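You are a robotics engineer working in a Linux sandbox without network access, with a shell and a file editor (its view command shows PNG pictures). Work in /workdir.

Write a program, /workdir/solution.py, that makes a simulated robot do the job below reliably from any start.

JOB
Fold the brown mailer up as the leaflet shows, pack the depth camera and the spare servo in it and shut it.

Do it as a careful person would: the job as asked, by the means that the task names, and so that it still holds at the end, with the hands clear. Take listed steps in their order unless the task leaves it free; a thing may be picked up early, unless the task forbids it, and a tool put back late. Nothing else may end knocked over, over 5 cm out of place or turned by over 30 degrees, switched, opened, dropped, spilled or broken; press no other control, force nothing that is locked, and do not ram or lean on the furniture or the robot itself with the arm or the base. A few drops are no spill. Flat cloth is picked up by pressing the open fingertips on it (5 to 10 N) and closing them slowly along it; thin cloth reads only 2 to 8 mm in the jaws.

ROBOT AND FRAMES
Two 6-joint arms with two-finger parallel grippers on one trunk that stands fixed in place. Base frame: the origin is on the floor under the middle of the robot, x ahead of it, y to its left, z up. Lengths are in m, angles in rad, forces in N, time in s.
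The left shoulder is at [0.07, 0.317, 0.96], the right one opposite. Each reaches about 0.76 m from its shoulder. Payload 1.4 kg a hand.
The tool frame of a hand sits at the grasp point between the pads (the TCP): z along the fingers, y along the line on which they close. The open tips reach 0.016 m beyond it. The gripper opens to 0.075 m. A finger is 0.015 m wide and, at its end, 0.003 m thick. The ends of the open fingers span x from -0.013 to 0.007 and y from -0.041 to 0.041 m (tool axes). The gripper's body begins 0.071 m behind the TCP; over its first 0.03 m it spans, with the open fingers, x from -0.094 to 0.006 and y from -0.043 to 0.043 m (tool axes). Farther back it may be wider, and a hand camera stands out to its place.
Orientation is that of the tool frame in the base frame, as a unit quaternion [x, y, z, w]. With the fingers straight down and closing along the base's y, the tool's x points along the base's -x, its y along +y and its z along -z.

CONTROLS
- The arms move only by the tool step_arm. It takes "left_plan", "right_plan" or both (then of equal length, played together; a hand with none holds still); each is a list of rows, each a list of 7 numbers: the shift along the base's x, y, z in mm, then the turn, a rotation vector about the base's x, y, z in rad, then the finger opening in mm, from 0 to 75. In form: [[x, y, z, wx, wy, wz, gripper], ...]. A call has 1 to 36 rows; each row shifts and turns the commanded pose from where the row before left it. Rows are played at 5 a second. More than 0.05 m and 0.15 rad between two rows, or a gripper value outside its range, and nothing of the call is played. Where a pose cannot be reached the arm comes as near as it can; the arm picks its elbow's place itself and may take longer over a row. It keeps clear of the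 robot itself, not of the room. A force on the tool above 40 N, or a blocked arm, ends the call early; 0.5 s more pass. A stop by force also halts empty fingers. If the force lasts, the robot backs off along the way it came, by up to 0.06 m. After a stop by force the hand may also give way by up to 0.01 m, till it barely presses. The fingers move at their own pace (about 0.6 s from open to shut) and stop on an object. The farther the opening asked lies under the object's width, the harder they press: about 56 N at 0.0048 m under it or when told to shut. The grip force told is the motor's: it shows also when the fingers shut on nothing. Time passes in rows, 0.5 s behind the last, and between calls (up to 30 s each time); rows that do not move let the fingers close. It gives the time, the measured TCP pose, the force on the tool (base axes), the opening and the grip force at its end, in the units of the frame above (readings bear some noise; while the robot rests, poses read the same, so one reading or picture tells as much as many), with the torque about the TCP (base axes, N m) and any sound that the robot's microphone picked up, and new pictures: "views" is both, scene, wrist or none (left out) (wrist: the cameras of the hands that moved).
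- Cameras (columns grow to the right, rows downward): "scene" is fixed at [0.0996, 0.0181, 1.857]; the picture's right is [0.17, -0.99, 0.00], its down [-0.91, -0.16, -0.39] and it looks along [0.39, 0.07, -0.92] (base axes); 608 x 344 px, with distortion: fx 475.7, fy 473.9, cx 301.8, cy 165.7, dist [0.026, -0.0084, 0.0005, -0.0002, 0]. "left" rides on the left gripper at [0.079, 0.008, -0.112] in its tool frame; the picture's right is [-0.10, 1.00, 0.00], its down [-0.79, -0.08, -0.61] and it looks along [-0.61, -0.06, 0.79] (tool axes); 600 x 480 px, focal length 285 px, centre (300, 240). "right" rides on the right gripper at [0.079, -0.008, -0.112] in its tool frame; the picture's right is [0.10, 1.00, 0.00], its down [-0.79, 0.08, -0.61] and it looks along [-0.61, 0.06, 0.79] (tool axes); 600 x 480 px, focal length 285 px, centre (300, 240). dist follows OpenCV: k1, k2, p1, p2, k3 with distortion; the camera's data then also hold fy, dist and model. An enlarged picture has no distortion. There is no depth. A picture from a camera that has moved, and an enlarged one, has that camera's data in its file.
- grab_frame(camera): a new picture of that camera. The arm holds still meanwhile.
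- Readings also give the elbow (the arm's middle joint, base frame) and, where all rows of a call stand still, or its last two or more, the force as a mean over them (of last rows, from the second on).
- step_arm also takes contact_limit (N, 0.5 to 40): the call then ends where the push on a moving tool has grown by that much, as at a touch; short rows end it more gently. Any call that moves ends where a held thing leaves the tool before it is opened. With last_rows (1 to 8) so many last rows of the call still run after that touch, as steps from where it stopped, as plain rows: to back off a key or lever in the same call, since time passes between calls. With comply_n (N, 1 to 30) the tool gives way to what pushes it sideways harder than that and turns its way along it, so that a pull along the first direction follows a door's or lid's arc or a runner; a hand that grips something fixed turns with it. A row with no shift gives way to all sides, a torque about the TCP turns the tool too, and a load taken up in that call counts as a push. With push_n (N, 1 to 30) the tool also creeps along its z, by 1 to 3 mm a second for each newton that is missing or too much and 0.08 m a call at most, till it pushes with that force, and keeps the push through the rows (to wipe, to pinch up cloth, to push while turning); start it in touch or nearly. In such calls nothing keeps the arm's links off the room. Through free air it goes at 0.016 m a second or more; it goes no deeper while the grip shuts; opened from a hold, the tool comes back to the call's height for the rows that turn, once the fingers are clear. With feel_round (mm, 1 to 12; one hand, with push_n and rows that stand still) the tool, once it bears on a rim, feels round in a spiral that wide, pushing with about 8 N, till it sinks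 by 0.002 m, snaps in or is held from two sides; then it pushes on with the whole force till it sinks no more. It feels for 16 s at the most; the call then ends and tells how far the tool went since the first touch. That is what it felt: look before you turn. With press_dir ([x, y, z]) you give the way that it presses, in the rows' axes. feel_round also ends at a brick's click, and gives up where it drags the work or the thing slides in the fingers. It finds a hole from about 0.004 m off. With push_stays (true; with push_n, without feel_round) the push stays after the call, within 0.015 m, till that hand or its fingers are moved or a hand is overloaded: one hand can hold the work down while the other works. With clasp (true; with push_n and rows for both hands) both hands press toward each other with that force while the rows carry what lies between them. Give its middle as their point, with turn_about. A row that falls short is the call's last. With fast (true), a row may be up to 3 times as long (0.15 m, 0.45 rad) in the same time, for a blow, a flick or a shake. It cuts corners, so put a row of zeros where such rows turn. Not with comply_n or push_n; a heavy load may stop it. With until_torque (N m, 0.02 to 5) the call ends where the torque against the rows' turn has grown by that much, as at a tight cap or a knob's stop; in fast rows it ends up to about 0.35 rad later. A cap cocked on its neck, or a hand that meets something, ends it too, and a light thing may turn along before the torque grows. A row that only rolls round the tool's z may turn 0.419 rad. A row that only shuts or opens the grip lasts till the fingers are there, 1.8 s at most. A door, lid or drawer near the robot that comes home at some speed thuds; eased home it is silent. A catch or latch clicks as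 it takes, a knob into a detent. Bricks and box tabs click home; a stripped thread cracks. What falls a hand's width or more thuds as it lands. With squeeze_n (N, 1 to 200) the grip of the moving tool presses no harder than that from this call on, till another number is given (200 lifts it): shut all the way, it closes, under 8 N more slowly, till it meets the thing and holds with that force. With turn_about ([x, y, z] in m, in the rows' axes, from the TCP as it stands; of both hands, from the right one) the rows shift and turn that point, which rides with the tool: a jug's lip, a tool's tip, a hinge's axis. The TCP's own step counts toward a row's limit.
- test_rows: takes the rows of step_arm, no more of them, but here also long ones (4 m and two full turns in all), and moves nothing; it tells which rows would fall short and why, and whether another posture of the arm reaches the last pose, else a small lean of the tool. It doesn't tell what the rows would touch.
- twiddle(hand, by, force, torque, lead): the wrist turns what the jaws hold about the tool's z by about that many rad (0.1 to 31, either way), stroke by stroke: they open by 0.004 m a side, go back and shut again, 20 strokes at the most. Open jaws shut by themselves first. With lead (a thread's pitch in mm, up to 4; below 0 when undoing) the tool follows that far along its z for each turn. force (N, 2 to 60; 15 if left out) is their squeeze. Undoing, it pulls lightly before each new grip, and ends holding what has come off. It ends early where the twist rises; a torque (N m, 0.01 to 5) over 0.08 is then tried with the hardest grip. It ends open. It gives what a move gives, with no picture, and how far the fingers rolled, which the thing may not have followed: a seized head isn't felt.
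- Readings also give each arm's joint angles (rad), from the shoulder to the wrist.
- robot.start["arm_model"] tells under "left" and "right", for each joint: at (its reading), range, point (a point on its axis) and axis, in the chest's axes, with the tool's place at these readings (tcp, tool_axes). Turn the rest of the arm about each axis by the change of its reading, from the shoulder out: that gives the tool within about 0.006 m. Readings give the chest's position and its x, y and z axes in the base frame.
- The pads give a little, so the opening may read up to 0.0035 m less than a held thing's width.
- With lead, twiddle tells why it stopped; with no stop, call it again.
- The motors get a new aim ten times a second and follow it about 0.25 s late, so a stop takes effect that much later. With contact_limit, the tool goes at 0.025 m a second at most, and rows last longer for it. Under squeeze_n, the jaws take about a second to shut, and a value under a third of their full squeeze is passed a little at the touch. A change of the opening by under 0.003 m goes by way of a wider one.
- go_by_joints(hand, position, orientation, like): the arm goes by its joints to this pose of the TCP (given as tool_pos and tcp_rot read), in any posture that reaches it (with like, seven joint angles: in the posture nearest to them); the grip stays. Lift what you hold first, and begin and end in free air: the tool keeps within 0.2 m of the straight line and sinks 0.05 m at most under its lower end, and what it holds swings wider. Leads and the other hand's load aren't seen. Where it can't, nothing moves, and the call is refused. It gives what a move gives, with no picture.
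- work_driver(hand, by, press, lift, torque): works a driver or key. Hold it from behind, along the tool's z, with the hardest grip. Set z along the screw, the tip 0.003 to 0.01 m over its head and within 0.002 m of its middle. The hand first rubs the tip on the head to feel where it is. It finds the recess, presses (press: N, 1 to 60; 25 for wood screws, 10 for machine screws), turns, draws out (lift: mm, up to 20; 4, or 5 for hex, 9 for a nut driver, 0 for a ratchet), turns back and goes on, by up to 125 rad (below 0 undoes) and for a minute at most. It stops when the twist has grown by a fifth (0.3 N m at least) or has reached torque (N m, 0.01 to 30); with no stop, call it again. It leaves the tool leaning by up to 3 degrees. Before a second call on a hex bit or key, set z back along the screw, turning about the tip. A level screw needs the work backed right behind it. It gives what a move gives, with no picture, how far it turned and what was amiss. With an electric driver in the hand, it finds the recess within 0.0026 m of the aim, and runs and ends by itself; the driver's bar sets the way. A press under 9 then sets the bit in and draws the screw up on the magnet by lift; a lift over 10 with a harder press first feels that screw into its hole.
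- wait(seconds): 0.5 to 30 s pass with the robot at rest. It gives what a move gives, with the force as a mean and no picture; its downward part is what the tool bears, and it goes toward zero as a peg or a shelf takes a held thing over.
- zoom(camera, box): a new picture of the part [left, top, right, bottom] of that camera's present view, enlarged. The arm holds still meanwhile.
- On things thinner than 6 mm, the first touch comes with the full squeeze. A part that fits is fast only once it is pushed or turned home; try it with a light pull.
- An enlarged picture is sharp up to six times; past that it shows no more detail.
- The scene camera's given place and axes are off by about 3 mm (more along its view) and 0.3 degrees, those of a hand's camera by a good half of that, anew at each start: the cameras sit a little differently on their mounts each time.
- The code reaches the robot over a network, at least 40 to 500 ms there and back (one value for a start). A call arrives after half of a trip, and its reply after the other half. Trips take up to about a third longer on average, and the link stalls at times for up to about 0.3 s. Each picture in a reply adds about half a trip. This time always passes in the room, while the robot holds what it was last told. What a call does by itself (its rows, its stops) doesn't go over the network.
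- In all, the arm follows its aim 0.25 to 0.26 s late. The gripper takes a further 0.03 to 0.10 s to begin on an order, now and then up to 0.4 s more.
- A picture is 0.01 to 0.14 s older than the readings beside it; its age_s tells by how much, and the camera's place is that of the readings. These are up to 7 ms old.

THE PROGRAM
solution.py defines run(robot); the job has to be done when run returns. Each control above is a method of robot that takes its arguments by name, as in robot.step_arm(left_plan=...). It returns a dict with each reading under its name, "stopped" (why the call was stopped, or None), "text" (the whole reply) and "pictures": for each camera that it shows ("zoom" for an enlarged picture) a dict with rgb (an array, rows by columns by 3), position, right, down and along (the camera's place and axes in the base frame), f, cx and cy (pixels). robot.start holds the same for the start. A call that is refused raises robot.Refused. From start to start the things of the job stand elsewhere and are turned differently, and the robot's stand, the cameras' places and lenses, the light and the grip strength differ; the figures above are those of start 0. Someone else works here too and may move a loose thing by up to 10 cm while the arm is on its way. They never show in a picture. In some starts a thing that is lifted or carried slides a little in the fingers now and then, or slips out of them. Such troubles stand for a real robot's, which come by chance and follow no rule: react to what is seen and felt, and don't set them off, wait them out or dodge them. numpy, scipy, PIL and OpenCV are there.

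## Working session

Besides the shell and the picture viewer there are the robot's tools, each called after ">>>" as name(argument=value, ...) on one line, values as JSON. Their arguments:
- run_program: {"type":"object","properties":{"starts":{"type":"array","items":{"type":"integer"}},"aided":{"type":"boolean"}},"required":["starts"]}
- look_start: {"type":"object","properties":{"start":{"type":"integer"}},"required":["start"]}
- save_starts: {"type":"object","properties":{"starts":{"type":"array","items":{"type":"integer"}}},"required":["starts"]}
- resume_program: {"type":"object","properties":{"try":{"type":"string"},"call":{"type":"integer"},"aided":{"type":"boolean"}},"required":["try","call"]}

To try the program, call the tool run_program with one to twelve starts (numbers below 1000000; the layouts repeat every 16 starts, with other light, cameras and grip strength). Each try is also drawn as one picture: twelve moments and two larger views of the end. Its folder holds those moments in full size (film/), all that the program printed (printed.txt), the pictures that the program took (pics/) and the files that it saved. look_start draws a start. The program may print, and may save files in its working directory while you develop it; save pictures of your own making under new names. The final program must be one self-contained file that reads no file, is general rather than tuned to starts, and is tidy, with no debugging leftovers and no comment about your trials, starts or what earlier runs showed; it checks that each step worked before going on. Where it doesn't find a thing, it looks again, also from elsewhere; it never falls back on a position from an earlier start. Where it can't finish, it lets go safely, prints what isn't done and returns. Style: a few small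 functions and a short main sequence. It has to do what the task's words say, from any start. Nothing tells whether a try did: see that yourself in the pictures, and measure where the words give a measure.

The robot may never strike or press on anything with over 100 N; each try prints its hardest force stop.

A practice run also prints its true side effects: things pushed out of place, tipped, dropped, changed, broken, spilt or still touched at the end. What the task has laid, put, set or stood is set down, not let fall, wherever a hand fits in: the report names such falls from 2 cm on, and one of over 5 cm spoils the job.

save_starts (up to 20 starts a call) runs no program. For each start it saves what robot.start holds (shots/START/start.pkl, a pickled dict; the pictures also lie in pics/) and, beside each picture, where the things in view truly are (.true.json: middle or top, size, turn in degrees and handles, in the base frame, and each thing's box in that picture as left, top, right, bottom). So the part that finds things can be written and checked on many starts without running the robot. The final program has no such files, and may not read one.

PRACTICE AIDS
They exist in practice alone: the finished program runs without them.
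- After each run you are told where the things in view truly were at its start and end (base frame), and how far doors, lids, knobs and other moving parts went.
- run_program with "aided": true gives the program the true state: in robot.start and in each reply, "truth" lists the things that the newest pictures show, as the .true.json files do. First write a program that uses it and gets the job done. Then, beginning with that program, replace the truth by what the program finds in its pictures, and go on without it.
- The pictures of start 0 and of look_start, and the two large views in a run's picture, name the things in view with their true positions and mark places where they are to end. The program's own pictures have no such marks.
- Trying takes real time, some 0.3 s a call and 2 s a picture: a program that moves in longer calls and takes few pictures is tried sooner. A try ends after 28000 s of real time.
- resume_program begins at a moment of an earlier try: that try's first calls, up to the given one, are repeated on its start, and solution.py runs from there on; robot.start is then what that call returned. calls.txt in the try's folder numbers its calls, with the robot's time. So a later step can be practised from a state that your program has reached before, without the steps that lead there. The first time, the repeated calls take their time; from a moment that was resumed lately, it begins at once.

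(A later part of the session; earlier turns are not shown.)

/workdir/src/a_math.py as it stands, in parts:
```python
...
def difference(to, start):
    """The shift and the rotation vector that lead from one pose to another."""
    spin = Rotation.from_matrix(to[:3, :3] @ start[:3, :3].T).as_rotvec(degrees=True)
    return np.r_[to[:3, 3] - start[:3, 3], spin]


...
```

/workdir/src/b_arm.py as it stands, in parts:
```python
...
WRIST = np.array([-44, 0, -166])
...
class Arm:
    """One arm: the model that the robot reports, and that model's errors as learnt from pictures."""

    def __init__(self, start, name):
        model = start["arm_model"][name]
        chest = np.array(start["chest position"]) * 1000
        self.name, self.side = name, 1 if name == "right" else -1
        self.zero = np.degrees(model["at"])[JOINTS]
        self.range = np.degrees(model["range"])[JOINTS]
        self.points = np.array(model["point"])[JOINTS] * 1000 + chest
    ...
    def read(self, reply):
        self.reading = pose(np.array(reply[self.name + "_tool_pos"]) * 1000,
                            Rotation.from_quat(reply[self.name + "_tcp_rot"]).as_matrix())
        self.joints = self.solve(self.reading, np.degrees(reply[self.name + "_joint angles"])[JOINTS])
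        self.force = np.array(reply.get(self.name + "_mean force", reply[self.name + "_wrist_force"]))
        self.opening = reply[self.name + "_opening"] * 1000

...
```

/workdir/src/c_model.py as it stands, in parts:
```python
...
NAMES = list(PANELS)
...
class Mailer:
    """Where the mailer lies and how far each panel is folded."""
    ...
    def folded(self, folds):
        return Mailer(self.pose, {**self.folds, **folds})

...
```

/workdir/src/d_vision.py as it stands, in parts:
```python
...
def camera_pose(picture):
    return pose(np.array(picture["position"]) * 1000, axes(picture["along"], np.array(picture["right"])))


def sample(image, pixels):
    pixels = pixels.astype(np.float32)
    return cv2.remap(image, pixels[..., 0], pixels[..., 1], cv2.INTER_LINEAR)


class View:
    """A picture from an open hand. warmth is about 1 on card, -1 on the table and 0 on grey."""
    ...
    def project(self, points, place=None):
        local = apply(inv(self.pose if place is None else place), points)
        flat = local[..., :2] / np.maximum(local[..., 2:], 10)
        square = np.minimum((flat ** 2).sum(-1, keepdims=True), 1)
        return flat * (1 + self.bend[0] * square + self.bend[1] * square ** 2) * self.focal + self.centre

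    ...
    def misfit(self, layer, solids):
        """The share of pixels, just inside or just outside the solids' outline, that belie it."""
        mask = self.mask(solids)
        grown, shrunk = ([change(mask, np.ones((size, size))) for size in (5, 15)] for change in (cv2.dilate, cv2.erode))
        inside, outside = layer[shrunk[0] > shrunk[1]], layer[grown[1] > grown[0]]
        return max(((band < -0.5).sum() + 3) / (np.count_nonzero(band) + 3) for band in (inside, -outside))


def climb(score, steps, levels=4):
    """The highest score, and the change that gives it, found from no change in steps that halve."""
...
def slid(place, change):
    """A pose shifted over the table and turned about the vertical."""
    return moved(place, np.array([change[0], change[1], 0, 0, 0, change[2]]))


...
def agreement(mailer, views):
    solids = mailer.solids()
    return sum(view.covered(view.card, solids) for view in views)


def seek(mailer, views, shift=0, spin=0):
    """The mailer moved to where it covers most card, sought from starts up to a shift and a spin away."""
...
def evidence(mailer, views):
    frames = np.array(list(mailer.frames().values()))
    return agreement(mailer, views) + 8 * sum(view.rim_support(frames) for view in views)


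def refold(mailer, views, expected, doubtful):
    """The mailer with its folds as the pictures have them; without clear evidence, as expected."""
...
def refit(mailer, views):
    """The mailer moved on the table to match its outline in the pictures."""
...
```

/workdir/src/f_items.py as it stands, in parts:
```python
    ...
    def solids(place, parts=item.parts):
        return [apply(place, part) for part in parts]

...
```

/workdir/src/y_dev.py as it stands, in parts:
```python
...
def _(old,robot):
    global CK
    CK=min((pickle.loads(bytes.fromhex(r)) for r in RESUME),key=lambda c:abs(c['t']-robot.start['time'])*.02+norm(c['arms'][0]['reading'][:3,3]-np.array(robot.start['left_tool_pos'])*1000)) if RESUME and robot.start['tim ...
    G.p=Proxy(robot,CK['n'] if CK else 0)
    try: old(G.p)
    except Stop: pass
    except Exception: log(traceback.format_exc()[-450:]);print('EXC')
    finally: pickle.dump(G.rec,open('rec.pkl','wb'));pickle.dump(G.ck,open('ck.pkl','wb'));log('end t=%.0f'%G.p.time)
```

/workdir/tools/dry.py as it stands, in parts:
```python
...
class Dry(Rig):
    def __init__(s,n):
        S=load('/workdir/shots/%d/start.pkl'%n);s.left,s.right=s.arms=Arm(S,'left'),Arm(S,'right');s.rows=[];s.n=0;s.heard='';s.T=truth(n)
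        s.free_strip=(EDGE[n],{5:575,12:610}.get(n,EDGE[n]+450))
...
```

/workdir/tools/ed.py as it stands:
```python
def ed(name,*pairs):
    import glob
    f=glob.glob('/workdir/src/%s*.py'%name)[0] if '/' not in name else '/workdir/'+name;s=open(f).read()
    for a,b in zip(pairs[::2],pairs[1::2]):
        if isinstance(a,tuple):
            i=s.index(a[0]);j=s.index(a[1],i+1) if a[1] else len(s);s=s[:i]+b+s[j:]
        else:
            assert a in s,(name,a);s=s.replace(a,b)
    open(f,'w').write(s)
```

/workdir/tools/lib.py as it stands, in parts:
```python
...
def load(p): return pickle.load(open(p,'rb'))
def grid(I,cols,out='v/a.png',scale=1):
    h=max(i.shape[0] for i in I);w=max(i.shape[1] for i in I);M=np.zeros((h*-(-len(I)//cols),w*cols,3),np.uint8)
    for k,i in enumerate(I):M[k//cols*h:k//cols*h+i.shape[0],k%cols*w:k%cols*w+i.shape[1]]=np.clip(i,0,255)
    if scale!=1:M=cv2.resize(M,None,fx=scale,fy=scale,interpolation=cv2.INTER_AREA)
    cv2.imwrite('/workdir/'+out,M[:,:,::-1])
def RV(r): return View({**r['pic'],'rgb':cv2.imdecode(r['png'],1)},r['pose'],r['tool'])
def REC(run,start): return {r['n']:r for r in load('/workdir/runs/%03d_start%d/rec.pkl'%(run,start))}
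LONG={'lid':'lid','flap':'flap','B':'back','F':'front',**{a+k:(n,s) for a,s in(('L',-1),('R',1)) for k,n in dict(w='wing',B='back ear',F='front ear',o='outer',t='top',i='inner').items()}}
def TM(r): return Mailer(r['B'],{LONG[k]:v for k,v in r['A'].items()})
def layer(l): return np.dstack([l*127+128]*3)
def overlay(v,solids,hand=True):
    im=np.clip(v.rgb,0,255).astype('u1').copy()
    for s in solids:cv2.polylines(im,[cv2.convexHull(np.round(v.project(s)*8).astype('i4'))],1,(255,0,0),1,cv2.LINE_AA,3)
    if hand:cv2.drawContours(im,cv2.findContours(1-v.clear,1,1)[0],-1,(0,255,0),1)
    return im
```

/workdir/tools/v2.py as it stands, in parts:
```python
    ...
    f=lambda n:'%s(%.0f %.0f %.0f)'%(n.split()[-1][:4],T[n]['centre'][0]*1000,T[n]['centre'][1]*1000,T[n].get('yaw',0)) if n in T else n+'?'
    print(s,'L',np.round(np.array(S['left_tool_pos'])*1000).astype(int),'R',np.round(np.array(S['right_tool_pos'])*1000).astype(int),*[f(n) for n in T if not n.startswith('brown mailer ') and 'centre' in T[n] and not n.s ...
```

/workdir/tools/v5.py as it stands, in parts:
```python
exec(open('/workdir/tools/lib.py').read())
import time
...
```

```bash
cd /workdir && awk '$1>=79 && $1<=90' runs/055_start5/moves.txt | cut -c1-150; echo; awk '$1>=37 && $1<=55' runs/055_start10/moves.txt | grep drag| cut -c1-150; echo; awk '$1>=93 && $1<=137' runs/055_start0/moves.txt | grep kink| cut -c1-150;  echo; awk '$1>=160 && $1<=172' runs/055_start0/moves.txt | cut -c1-150; echo;  awk '$1>=346 && $1<=386' runs/055_start0/moves.txt | cut -c1-130
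```

```text
79 drag l(-17 132 11) r(11 -52 11)
80 drag l(-21 134 2)F(0 -0 10) r(7 -56 2)F(1 1 11)
81 drag l(-27 131 2)F(7 3 12) r(34 -46 2)F(-6 -5 6) d(3 1 1)
82 drag l(-30 128 59) r(46 -35 61) d(-2 -2 1)
83 observe l(-22 234 192) r(69 -122 193)
85  see (317 -80 -16) e(-3 1 -0) mf0.01
86 drag l(-17 132 11) r(7 -53 11)
87 drag l(-21 134 2)F(-4 2 12) r(5 -56 2)F(-2 -3 12)
88 drag l(-24 132 2)F(6 2 13) r(33 -46 3)F(-5 -3 4) d(2 1 1)
89 drag l(-27 129 59) r(43 -37 61)
90 observe l(-19 234 193) r(67 -123 194)

37 drag l(43 133 12) r(-47 -28 13)
38 drag l(42 138 2)F(1 2 8) r(-50 -26 1)F(-7 3 10)
39 drag l(47 120 1)F(-4 7 7) r(-84 -3 2)F(6 -4 9) d(-54 -27 -28)
40 drag l(51 114 60) r(-89 -2 62)
44 drag l(14 140 13) r(-26 -41 11)
45 drag l(12 145 1)F(-2 3 10) r(-31 -40 1)F(-4 0 10)
46 drag l(20 141 1)F(-7 7 7) r(-47 -31 2)F(6 -3 10) d(-12 1 -9)
47 drag l(30 129 60) r(-52 -30 61) d(-4 1 -1)
51 drag l(4 142 13) r(-21 -41 12)
52 drag l(1 146 1)F(-2 3 9) r(-26 -42 2)F(-4 -1 10)
53 drag l(12 145 2)F(-7 4 6) r(-32 -38 2)F(7 -2 10) d(-3 1 -2)
54 drag l(21 134 60) r(-41 -34 60) d(-2 0 -1)

93 kink l(-22 -82 9)
94 kink l(-22 -83 1)
95 kink l(-22 -80 0)g66.7
96 kink l(-18 -83 -4)F(-1 -1 28)g66.7
97 kink l(-18 -83 -4)F(-3 0 28)g65.8
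98 kink l(-19 -80 5)F(-2 -3 26)g65.0 F=15
99 kink l(-20 -76 13)F(-2 -1 24)g63.5 F=30
100 kink l(-21 -67 16)F(-5 5 20)g47.3 F=14
101 kink l(-20 -76 25)F(-4 3 22)g73.7
102 kink l(-22 -85 78)
114 kink r(-1 236 9)
115 kink r(-3 236 2)
116 kink r(-3 231 1)g62.9
117 kink r(1 235 -4)F(-3 -1 28)g63.2
118 kink r(1 234 -3)F(-3 -2 28)g61.5
119 kink r(1 231 4)F(-1 4 24)g60.9 flap=16
120 kink r(-0 224 8)F(-2 -1 21)g47.3 flap=4
121 kink r(-1 217 13)F(-0 -2 19)g44.1
122 kink r(-0 228 23)F(-3 -2 23)g73.7
123 kink r(-1 238 79)
127 kink r(-2 237 8)
128 kink r(-2 237 1)
129 kink r(-3 233 0)g63.2
130 kink r(1 236 -4)F(-3 -1 29)g63.5
131 kink r(1 234 -4)F(-0 -0 28)g60.6 d(0 2 0)
132 kink r(-1 230 5)F(-2 2 25)g60.0 flap=20
133 kink r(-1 226 11)F(-2 0 25)g58.3 flap=36
134 kink r(-2 226 16)F(-2 0 19)g51.0 d(-0 -2 0) flap=48
135 kink r(-2 233 24)F(-3 -0 22)g73.7 flap=21
136 kink r(-2 243 78) d(-0 -2 0)

160 fold_fron l(-22 -126 4) r(107 -34 141)F(3 7 -1)
161 hold_down r(33 15 10)
162 hold_down r(37 17 -2)F(-1 1 24)
163 fold_fron l(-22 -105 2) r(37 17 -2)F(0 0 22)
164 fold_fron l(-22 -83 38)F(-5 -6 -5) r(37 17 -2)F(0 0 24) F=52
165 fold_fron l(-19 -42 44) r(36 16 -1)F(-0 1 18) F=105
166 fold_fron l(-18 -19 30)F(3 -7 9) r(37 14 -0)F(-0 1 12) d(-1 8 -3) B=82 F=140 LF=-8 RF=-8
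167 insist l(-17 -18 27)F(5 -5 10) r(37 14 -0)F(1 2 13) F=142 LF=-15 RF=-15
168 insist l(-18 -18 27)F(4 -5 9) r(37 14 -0)F(0 1 13) LF=-17 RF=-17
169 insist l(-18 -18 26)F(1 -5 9) r(37 14 -0)F(1 1 13) LF=-19 RF=-19
170 fold_fron l(-9 -165 91) r(37 14 -0)F(0 1 14) F=84 LF=-7 RF=-7
171 fold_fron r(120 126 190)
172 observe l(37 -190 194) r(-14 192 195)

346 point_at l(-347 -12 232)g73.4 r(265 -77 243)
347   servo (378 402 -70)e(0 4 -0)
348 pick_up l(-475 -40 92)g73.4
349   servo (379 394 -67)e(1 -4 3)
350 pick_up l(-406 -18 30)g64.4
351 pick_up l(-406 -18 8)g64.4
352 pick_up l(-406 -18 8)g39.7
353 pick_up l(-406 -17 18)g39.7
354 pack l(-27 5 85)g39.7
355 pack l(-31 14 24)g39.7
356 set_down l(-31 17 10)g39.7
357 set_down l(-28 19 10)g47.8 d(-3 -2 -2)
358 pack l(-25 8 110)g47.8
359 lies_insi l(-10 -27 136) d(11 3 -1) flap=14
360   servo (417 14 1)e(3 -1 3)
361 lies_insi l(-143 -36 135)
362 observe l(-203 -10 194) r(180 10 197)
364  see (398 -9 -92) e(5 2 1) mf0.04 Lt=62/83 Li=105/96 Rt=72/83
365 _ l(-203 -10 194)
365 == 12 pack the servo t=1017
366 observe l(-193 -6 196) r(191 9 196)
368  see (398 -11 -93) e(5 0 -0) mf0.03 Lt=62/83 Li=105/96 Rt=72/83
369 point_at l(-277 -96 240) r(332 6 233)
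370   depth camera (382 -404 -1)e(4 2 0)
371 pick_up r(394 -9 119)
372   depth camera (383 -401 1)e(5 5 2)
373 pick_up r(392 12 33)g56.0
374 pick_up r(391 12 10)g56.0
375 pick_up r(391 13 10)g31.3
376 pick_up r(391 13 21)g31.3
377 pack r(22 -9 95)g31.3
378 pack r(18 -6 32)g31.3 tilt1
379 !! the right forearm leant on something, up to 5 N stopped in row 6 (right hand): the force on the tool changed by as much as 
379 set_down r(16 -3 29)g31.0 lid=-4
380 set_down r(16 -3 29)g39.1
381 pack r(24 -13 113)g39.1 flap=17 lid=-1
382 lies_insi r(-0 -26 135) flap=13
384   depth camera -
385 lies_insi r(132 -30 133)
386 observe l(-192 -7 195) r(191 1 193)
```

View /workdir/runs/055_start6/film.png

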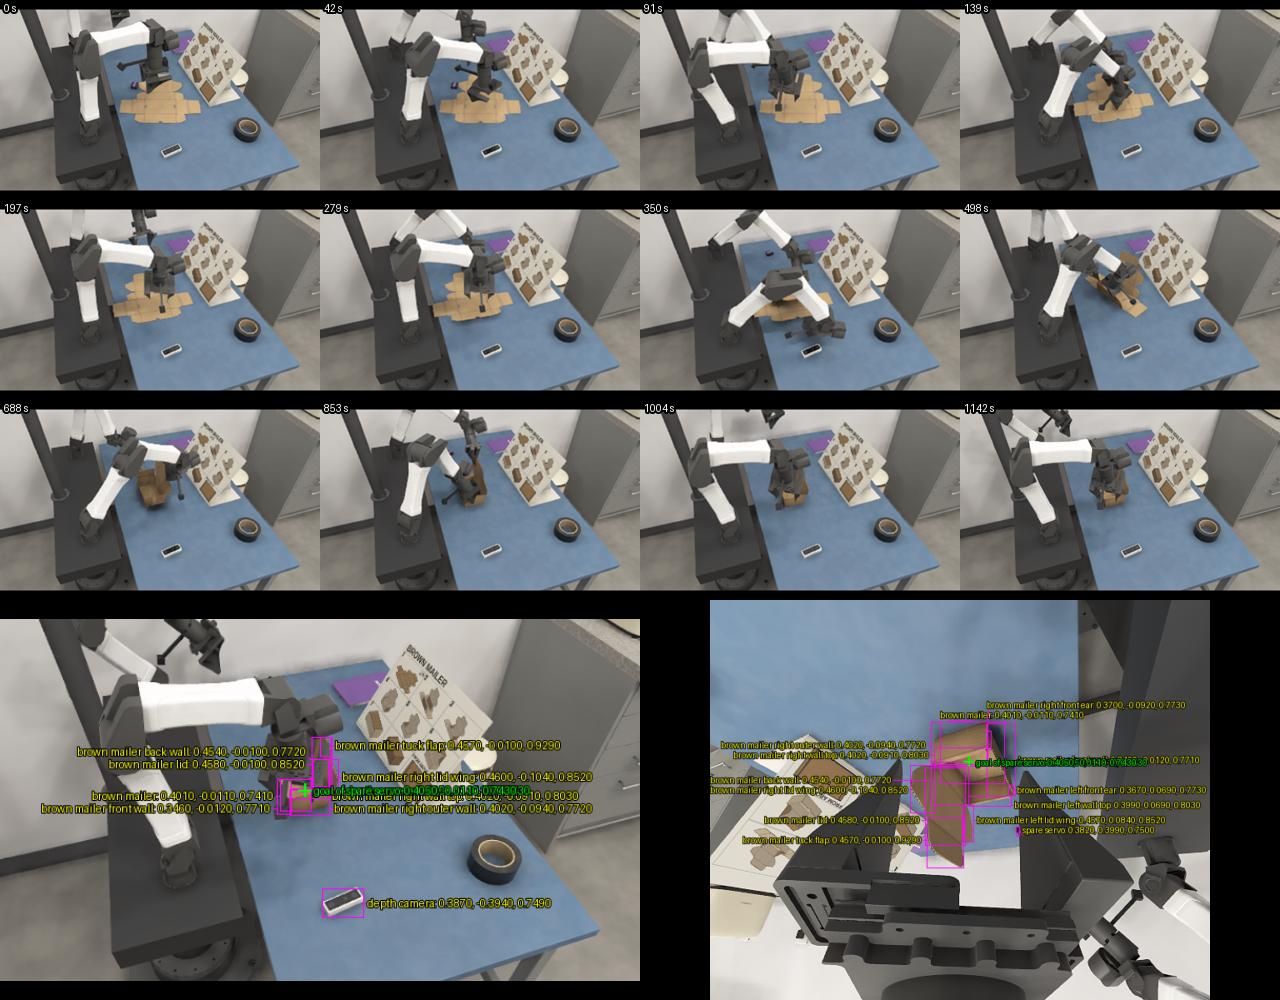

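```bash
cd /workdir && cat > tools/w1.py <<'EOF'
exec(open('/workdir/tools/lib.py').read())
I=[]
for n in range(16):
    S=load('shots/%d/start.pkl'%n);print(n,np.array(S['left_tool_pos'])*1000,np.array(S['right_tool_pos'])*1000)
    p=S['pictures']['scene'];v=View(p,camera_pose(p),np.eye(4));im=p['rgb'].copy()
    for y in(-600,-400,400,600):cv2.polylines(im,[np.round(v.project(np.array([(x,y,740) for x in range(200,701,100)]))).astype('i4')],0,(255,0,0),1)
    cv2.putText(im,str(n),(10,330),0,1,(255,255,0),2);I.append(im)
grid(I,4,scale=.62)
EOF
python3 tools/w1.py; awk '$1>=349 && $1<=357' runs/055_start6/moves.txt | grep -v '!!' | cut -c1-130;awk '$1>=363 && $1<=380' runs/055_start6/moves.txt | grep -v '!!' | cut -c1-100
```

```text
0 [200.  626.1 953. ] [ 311.3 -358.   949.8]
1 [327.8 222.3 952.6] [ 259.8  -86.4 1014.6]
2 [ 256.5   98.5 1004. ] [ 262.8 -456.  1002.8]
3 [ 210.7  513.  1022.5] [ 294.8 -401.5  949.8]
4 [348.5 498.2 951. ] [ 289.6 -170.4 1001.7]
5 [ 305.9  133.5 1000.3] [ 268.3  -57.8 1005.5]
6 [300.1 391.6 991.2] [ 322.1 -231.6 1026.2]
7 [334.6 270.7 992.7] [328.4 -71.6 951.8]
8 [242.3 484.1 983. ] [324.7 -83.4 952. ]
9 [322.9 226.9 952.6] [269.2 -43.8 953. ]
10 [268.4 449.4 978.1] [ 338.7 -206.6  952.6]
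11 [319.4  97.2 952.2] [259.2 -90.9 998.7]
12 [313. 122. 975.] [ 300.7 -149.5  982.8]
13 [299.7 557.4 951.9] [ 279.4 -437.8  999.8]
14 [277.7 431.7 951.3] [ 237.7 -486.6 1008.1]
15 [334.9 299.5 994. ] [ 297.8 -396.6  951.4]
349 point_at l(-353 -14 237) r(254 -92 241)
350   servo (380 401 -71)e(-0 5 1)
351 pick_up l(-457 -34 115)
351 FAILED stopped in row 13 (left hand): the arm was blocked (hand on something outside); the commanded pose is now the measured 
352 back_off l(-457 -35 115) r(253 -91 240)
353 back_off l(-457 -35 115)
354 back_off l(-447 -64 153)F(5 6 0)
355 back_off r(251 -90 240)
356 observe l(-197 14 189) r(188 -2 193)
364 pick_up l(-445 -25 115)
365   servo (381 399 -73)e(1 3 -1)
366 pick_up l(-419 -17 31)g64.1
367 pick_up l(-420 -17 8)g64.1
368 pick_up l(-420 -16 8)g39.8
369 pick_up l(-419 -16 19)g39.8
370 park l(-412 -25 19)g39.8
371 set_down l(-412 -23 8)g39.8
372 set_down l(-413 -22 8)g47.9
373 park l(-414 -17 135)g47.9
374 observe l(-196 10 195) r(186 -2 194)
376  see (431 -6 -88) e(30 5 1) mf0.13 lid=-25/1 B=113/87 F=52/84 LB=137/89 LF=102/90 Lt=70/81 RB=10
377 point_at l(-355 -16 232) r(254 -91 239)
378   servo (382 404 2)e(0 5 1)
379 pick_up l(-414 -85 92)
380   servo -
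380 FAILED the servo is no longer where it was
```

View /workdir/v/a.png

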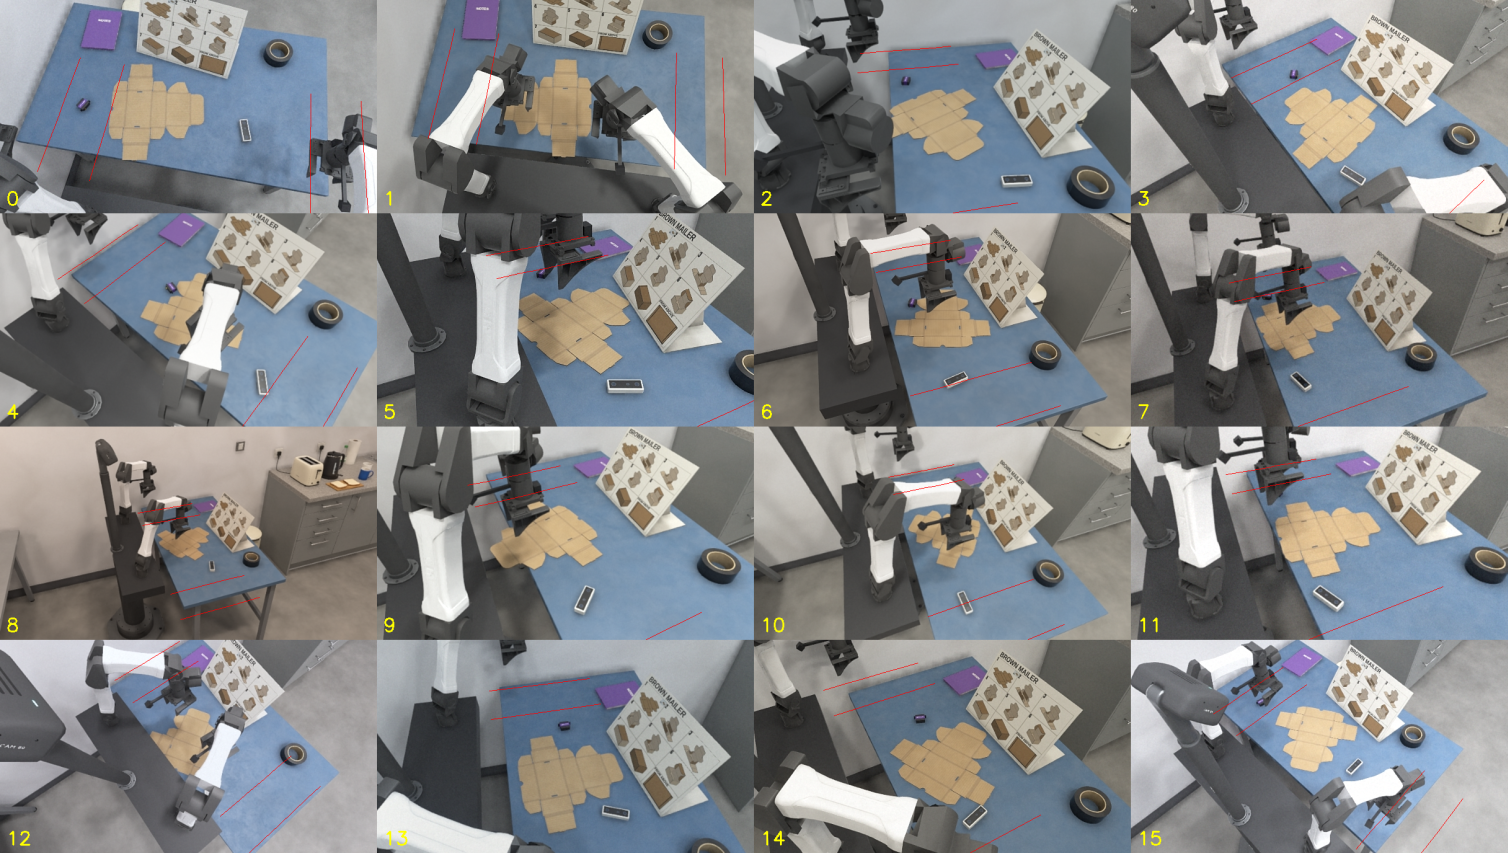

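```bash
cd /workdir && cat > tools/w2.py <<'EOF'
exec(open('/workdir/tools/lib.py').read())
I=[]
for n in range(16):
    S=load('shots/%d/start.pkl'%n);p=S['pictures']['scene'];v=View(p,camera_pose(p),np.eye(4))
    ys=np.arange(300,900,4);P=np.array([[(x,y,740) for y in ys] for x in range(360,700,10)]);w=(sample(v.warmth,v.project(P))<-.55).mean(0)
    print(n,ys[np.nonzero(w>.15)[0].max()] if (w>.15).any() else None,end='; ')
    if n in(6,13,14,7):
        P=np.array([[(x,y,0) for y in range(1000,400,-2)] for x in range(600,-300,-2)]);im=sample(v.rgb*1.5,v.project(P)).clip(0,255).astype('u1')
        for y in range(500,1000,100):cv2.line(im,((1000-y)//2,0),((1000-y)//2,450),(255,0,0),1);cv2.putText(im,str(y),((1000-y)//2-15,12),0,.4,(255,255,0),1)
        I.append(im)
grid(I,4)
EOF
python3 tools/w2.py
```

```text
0 724; 1 668; 2 588; 3 716; 4 576; 5 528; 6 496; 7 656; 8 568; 9 672; 10 576; 11 592; 12 572; 13 616; 14 520; 15 732; 
```

View /workdir/v/a.png

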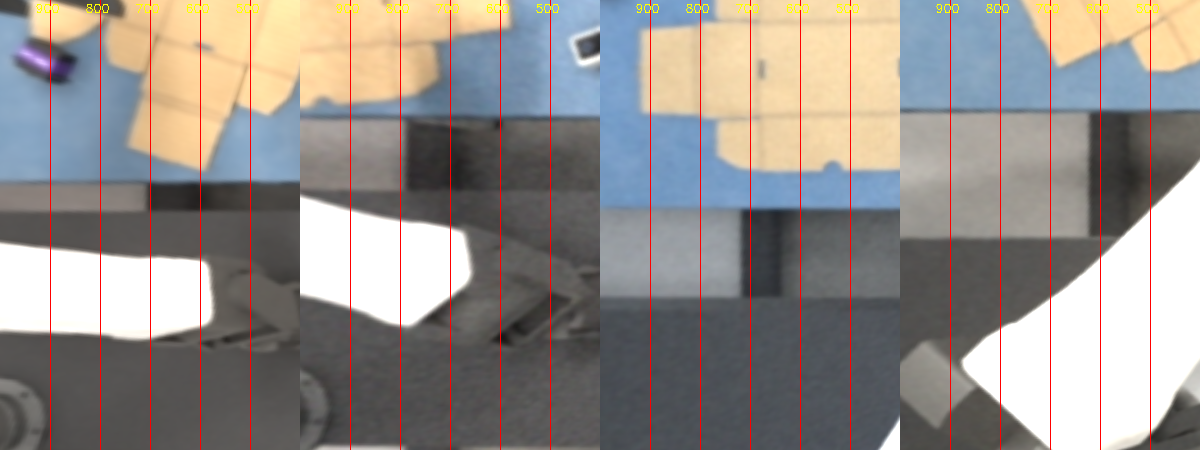

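```bash
cd /workdir
cat > tools/v7.py <<'EOF'
exec(open('/workdir/tools/lib.py').read())
I=[]
for a in sys.argv[1:]:
    run,s,n=map(int,a.split(':'));R=REC(run,s);ks=[k for k in R if k<=n][-2:];V=[RV(R[k]) for k in ks];r=R[n]
    S=Mailer(*r['S']);T=TM(r);T=Mailer(T.pose,{**S.folds,**{LONG[k]:v for k,v in r['A'].items()}})
    b,c=climb(lambda c:evidence(Mailer(slid(T.pose,c),T.folds),V),np.diag((2,2,1.)),2);T=Mailer(slid(T.pose,c),T.folds)
    print(a,'truth',c,round(b),round(agreement(T,V)),'mf',[round(v.misfit(v.card,T.solids()),2) for v in V],'refit',difference(refit(T,V).pose,T.pose),'| seen',round(evidence(S,V)),round(agreement(S,V)))
    I+=[overlay(v,T.solids(),0)[:400,50:550] for v in V]
grid(I,2)
EOF
python3 tools/v7.py 55:6:344 55:0:300
```

```text
55:6:344 truth [1.  2.  0.5] 33258 28621 mf [np.float64(0.0), np.float64(0.0)] refit [ 1.5  0.3  0.   0.   0.  -0.5] | seen 29786 27062
55:0:300 truth [0. 5. 0.] 33927 28957 mf [np.float64(0.01), np.float64(0.0)] refit [1.6 0.7 0.  0.  0.  0.1] | seen 30427 27380
```

View /workdir/v/a.png

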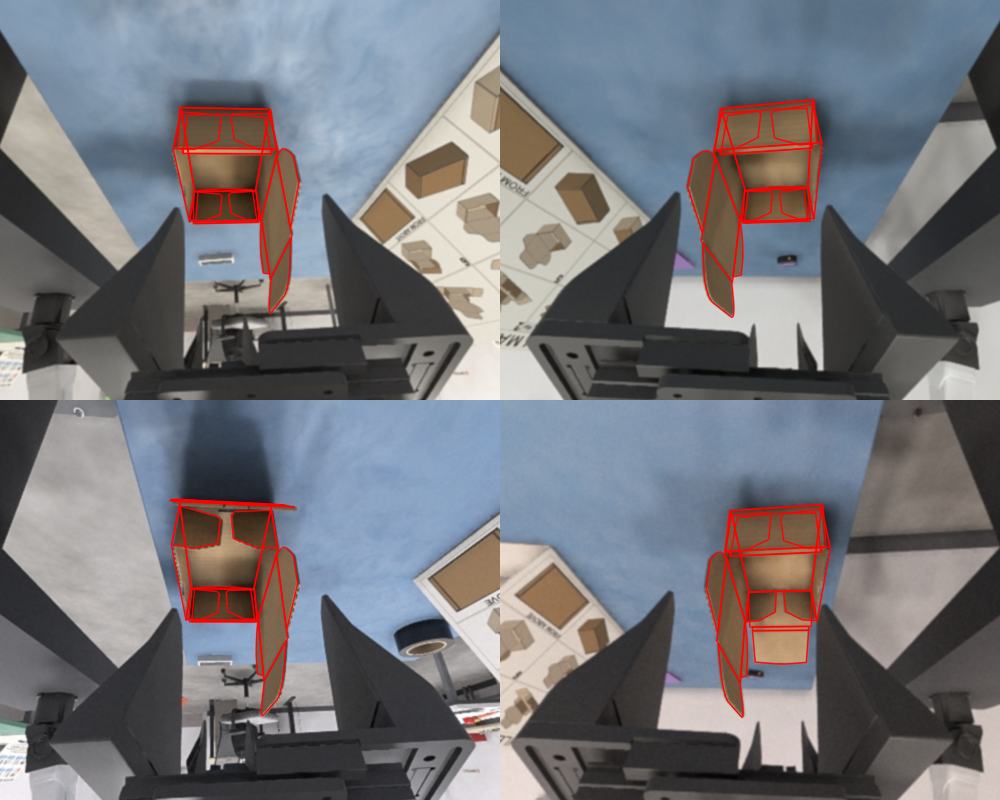

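```bash
cd /workdir && python3 - <<'EOF'
import sys;sys.path.insert(0,'tools')
from ed import ed
ed('d_vision',('def refold(','def locate_camera'),'''# Changes of a mailer that are hard to tell from none, and so have to be tried together.
JOINT_CHANGES = [{"y": 1, "back": 0.4}, {"y": 1, "back": 0.4, "front": -1}, {"y": 1, "back": 1, "lid": -1, "front": -1},
                 {"back": 1, "lid": -1.5}, {"lid": 1, "flap": -1.5},
                 {("top", 1): 2, ("inner", 1): -2}, {("top", -1): 2, ("inner", -1): -2}]


def refine(mailer, views, expected, doubtful):
    """The mailer with its pose and folds as the pictures have them; without clear evidence, folded as expected."""
    def score(trial):
        return evidence(trial, views) - 15 * sum(abs(trial.folds[name] - expected[name]) ** 0.5 for name in expected)

    def changed(change):
        return Mailer(mailer.pose @ slid(np.eye(4), change), mailer.folds).folded(
            {name: mailer.folds[name] + more for name, more in zip(loose[3:], change[3:])})

    for name in doubtful:
        mailer = max((mailer.folded({name: angle}) for angle in [mailer.folds[name], *range(-45, 126, 5)]), key=score)
    loose = ["x", "y", "yaw", *(name for name in NAMES[1:] if name in doubtful or name in NAMES[1:5] and expected["back"] > 30)]
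    steps = [[step.get(name, 0) for name in loose] for step in JOINT_CHANGES if set(step) <= set(loose)]
    return changed(climb(lambda change: score(changed(change)), 3 * np.array([*np.eye(len(loose)), *steps]), 3)[1])


def interpret(mailer, views, doubtful):
    """The mailer as the pictures show it, and how badly that fits them."""
    seen = mailer
    for shift, spin, names in ((0, 0, doubtful), (150, 60, NAMES[1:] if mailer.folds["back"] > 30 else doubtful)):
        seen = refine(seek(seen, views, shift, spin), views, mailer.folds, ())
        for _ in range(2 * bool(names)):
            seen = refine(seen, views, mailer.folds, names)
        misfit = np.mean([view.misfit(view.card, seen.solids()) for view in views])
        if misfit < 0.05:
            break
    return seen, misfit


''')
EOF
cat > tools/v8.py <<'EOF'
exec(open('/workdir/tools/lib.py').read())
import time
run,s,lo,hi=map(int,sys.argv[1:5]);R=REC(run,s);prev=None
for n,r in R.items():
    if 'M' not in r or not lo<=n<=hi:continue
    V=[RV(R[k]) for k in [k for k in R if k<=n][-2:]];M=Mailer(*r['M'])
    if prev:M=M.folded({k:v for k,v in prev.folds.items() if k not in r['doubtful'] and M.folds[k]==old[k]})
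    t=time.time();S,mf=interpret(M,V,r['doubtful']);prev=S;old=r['S'][1]
    print(n,'%.0fs'%(time.time()-t),difference(S.pose,r['B'])[[0,1,5]],'was',difference(r['S'][0],r['B'])[[0,1,5]],'mf%.2f'%mf,*['%s=%.0f/%.0f'%(k,S.folds[m],r['A'][k]) for k,m in LONG.items() if k in r['A'] and(m in r['doubtful'] or abs(S.folds[m]-r['A'][k])>(3 if type(m) is str else 9))])
EOF
python3 tools/v8.py 55 6 0 390 > /tmp/a & python3 tools/v8.py 55 0 100 390 >/tmp/b; wait; cat /tmp/a /tmp/b
```

```text
29 0s [1.1 1.9 0.2] was [0.2 2.3 0.4] mf0.01
52 0s [0.5 2.7 0.4] was [-0.1  3.6  0.3] mf0.02
59 0s [ 2.7  3.2 -0. ] was [ 2.6  2.8 -0.1] mf0.01
66 0s [ 1.1  2.6 -0. ] was [ 1.4  3.4 -0.2] mf0.01
90 0s [ 0.4  3.2 -0.3] was [ 0.9  3.4 -0.1] mf0.01
93 0s [ 0.9  3.4 -0.1] was [ 1.4  3.4 -0. ] mf0.01
107 2s [-0.1  1.5  0.2] was [0.9 1.6 0.6] mf0.01 F=13/13
121 1s [1.6 1.8 0.6] was [2.3 2.5 0.8] mf0.01 flap=8/9
134 2s [ 1.   3.  -0.2] was [ 1.2  3.3 -0.1] mf0.01 flap=23/24
153 5s [ 0.2  1.3 -0.1] was [1.4 1.5 0. ] mf0.01 lid=-4/-0 flap=29/25 B=85/83 LB=-2/-1 RB=-5/-1
169 7s [0.4 3.  0.3] was [1.2 3.8 0.7] mf0.01 flap=31/25 F=86/85 LF=-9/-9 RF=-6/-9
179 2s [0.4 3.  1. ] was [0.6 2.5 0.8] mf0.01 lid=-6/0 flap=15/12 B=86/82
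208 6s [ 1.   1.3 -0.2] was [ 1.   2.  -0.2] mf0.01 B=72/70 LB=95/95 LF=99/100
238 5s [0.8 1.5 0. ] was [0.4 2.3 0.2] mf0.00 B=71/71 RB=95/94 RF=99/101
253 4s [0.4 1.6 0.2] was [0.1 2.5 0.1] mf0.00 B=79/78 Ro=52/49
268 4s [0.1 2.1 0.4] was [-0.9  4.2  0.2] mf0.00 B=81/81 Lo=52/49
292 5s [0.6 4.8 0.2] was [-5.6  4.9  0.9] mf0.01 RF=99/90 Ro=90/90 Rt=63/82 Ri=97/97
322 4s [ 1.9  3.8 -0.1] was [4.5 3.1 0.4] mf0.01 flap=8/12 RF=99/89 Ro=91/90 Rt=82/87 Ri=97/92
344 5s [1.7 2.6 0.4] was [14.5  2.5 -0.2] mf0.00 flap=8/12 LF=99/90 Lo=90/90 Lt=58/81 Li=71/98 RF=99/89
348 1s [0.3 2.4 0.8] was [24.6  3.2 -0.3] mf0.00 LF=99/90 Lt=58/81 Li=71/98 RF=99/89
359 2s [ 0.6  2.7 -0.3] was [26.9  5.   1.1] mf0.01 LF=99/90 Lt=58/81 Li=71/98 RF=99/89
376 1s [0.1 3.  0.1] was [29.6  5.4  1.2] mf0.00 LF=99/90 Lt=58/81 Li=71/98 RF=99/89
387 1s [0.4 2.7 0.2] was [31.3  1.7  0.7] mf0.00 LF=99/90 Lt=58/81 Li=71/98 RF=99/89
105 2s [ 2.   3.7 -0.3] was [ 2.4  3.4 -0. ] mf0.01 F=16/14
113 0s [2.1 4.3 0. ] was [2.2 3.1 0.1] mf0.03 F=16/11
126 2s [1.  4.5 0.1] was [2.5 3.  0. ] mf0.03 flap=4/4 F=16/11
139 1s [1.3 4.3 0. ] was [ 1.9  3.2 -0.1] mf0.01 flap=22/21 F=16/11
158 6s [ 0.9  4.2 -0.1] was [ 1.7  4.4 -0.1] mf0.01 lid=-4/-0 B=86/84 LB=-6/-4 RB=-9/-4
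174 8s [0.5 3.9 0.7] was [1.1 3.  0.1] mf0.00 lid=-4/-0 flap=26/22 F=86/84 LF=-5/-7 RF=-6/-7
184 2s [ 1.  3. -0.] was [1.9 4.6 0.6] mf0.00 lid=-6/0 flap=18/12 B=85/82
214 6s [2. 3. 0.] was [ 2.   3.6 -0.2] mf0.01 B=71/70 RB=95/94 RF=97/98
245 5s [2.2 2.  0.8] was [1.6 2.6 0.5] mf0.00 B=75/73 LB=95/95 LF=99/102
260 4s [2.6 3.4 0.5] was [1.6 3.7 0.4] mf0.00 B=80/78 Ro=52/49
275 5s [1.1 2.7 0.4] was [0.5 3.5 0. ] mf0.00 B=79/80 Lo=52/49
300 6s [ 1.5  5.2 -0.2] was [-7.9  5.2 -0.4] mf0.01 Ro=90/90 Rt=57/83 Ri=88/96
324 5s [1.9 2.9 0.4] was [-1.4  3.6  0.3] mf0.01 LF=99/90 Lo=90/90 Lt=60/83 Li=68/96 Rt=57/83
328 1s [1.9 2.4 0.1] was [ 2.2  0.9 -0.1] mf0.00 LF=99/90 Lt=60/83 Li=68/96 Rt=57/83
345 1s [ 0.7  1.6 -0.1] was [ 1.9  5.2 -0. ] mf0.02 lid=4/0 LF=99/90 Lt=60/83 Li=68/96 Rt=57/83
364 2s [ 1.9  3.2 -0. ] was [5.1 1.7 1.5] mf0.00 lid=4/-1 flap=10/14 LF=99/90 Lt=60/83 Li=68/96 Rt=57/83
368 2s [2.3 1.  0.5] was [ 4.6  0.4 -0.3] mf0.01 LF=99/90 Lt=60/83 Li=68/96 Rt=57/83
388 1s [ 1.1  3.  -0.3] was [ 1.6  1.8 -0. ] mf0.00 lid=2/-2 flap=9/13 LF=99/90 Lt=60/83 Li=68/96 Rt=57/83
```

```bash
cd /workdir && cat > tools/v9.py <<'EOF'
exec(open('/workdir/tools/lib.py').read())
I=[];J=[]
for a in sys.argv[1:]:
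    run,s,n=map(int,a.split(':'));r=REC(run,s)[n];v=RV(r);I+=[v.rgb[:340,130:470]];J+=[layer(v.foreign)[:340,130:470]]
grid(I+J,len(I))
EOF
python3 tools/v9.py 55:0:360 55:0:384 55:6:380
```

```text
(no output)
```

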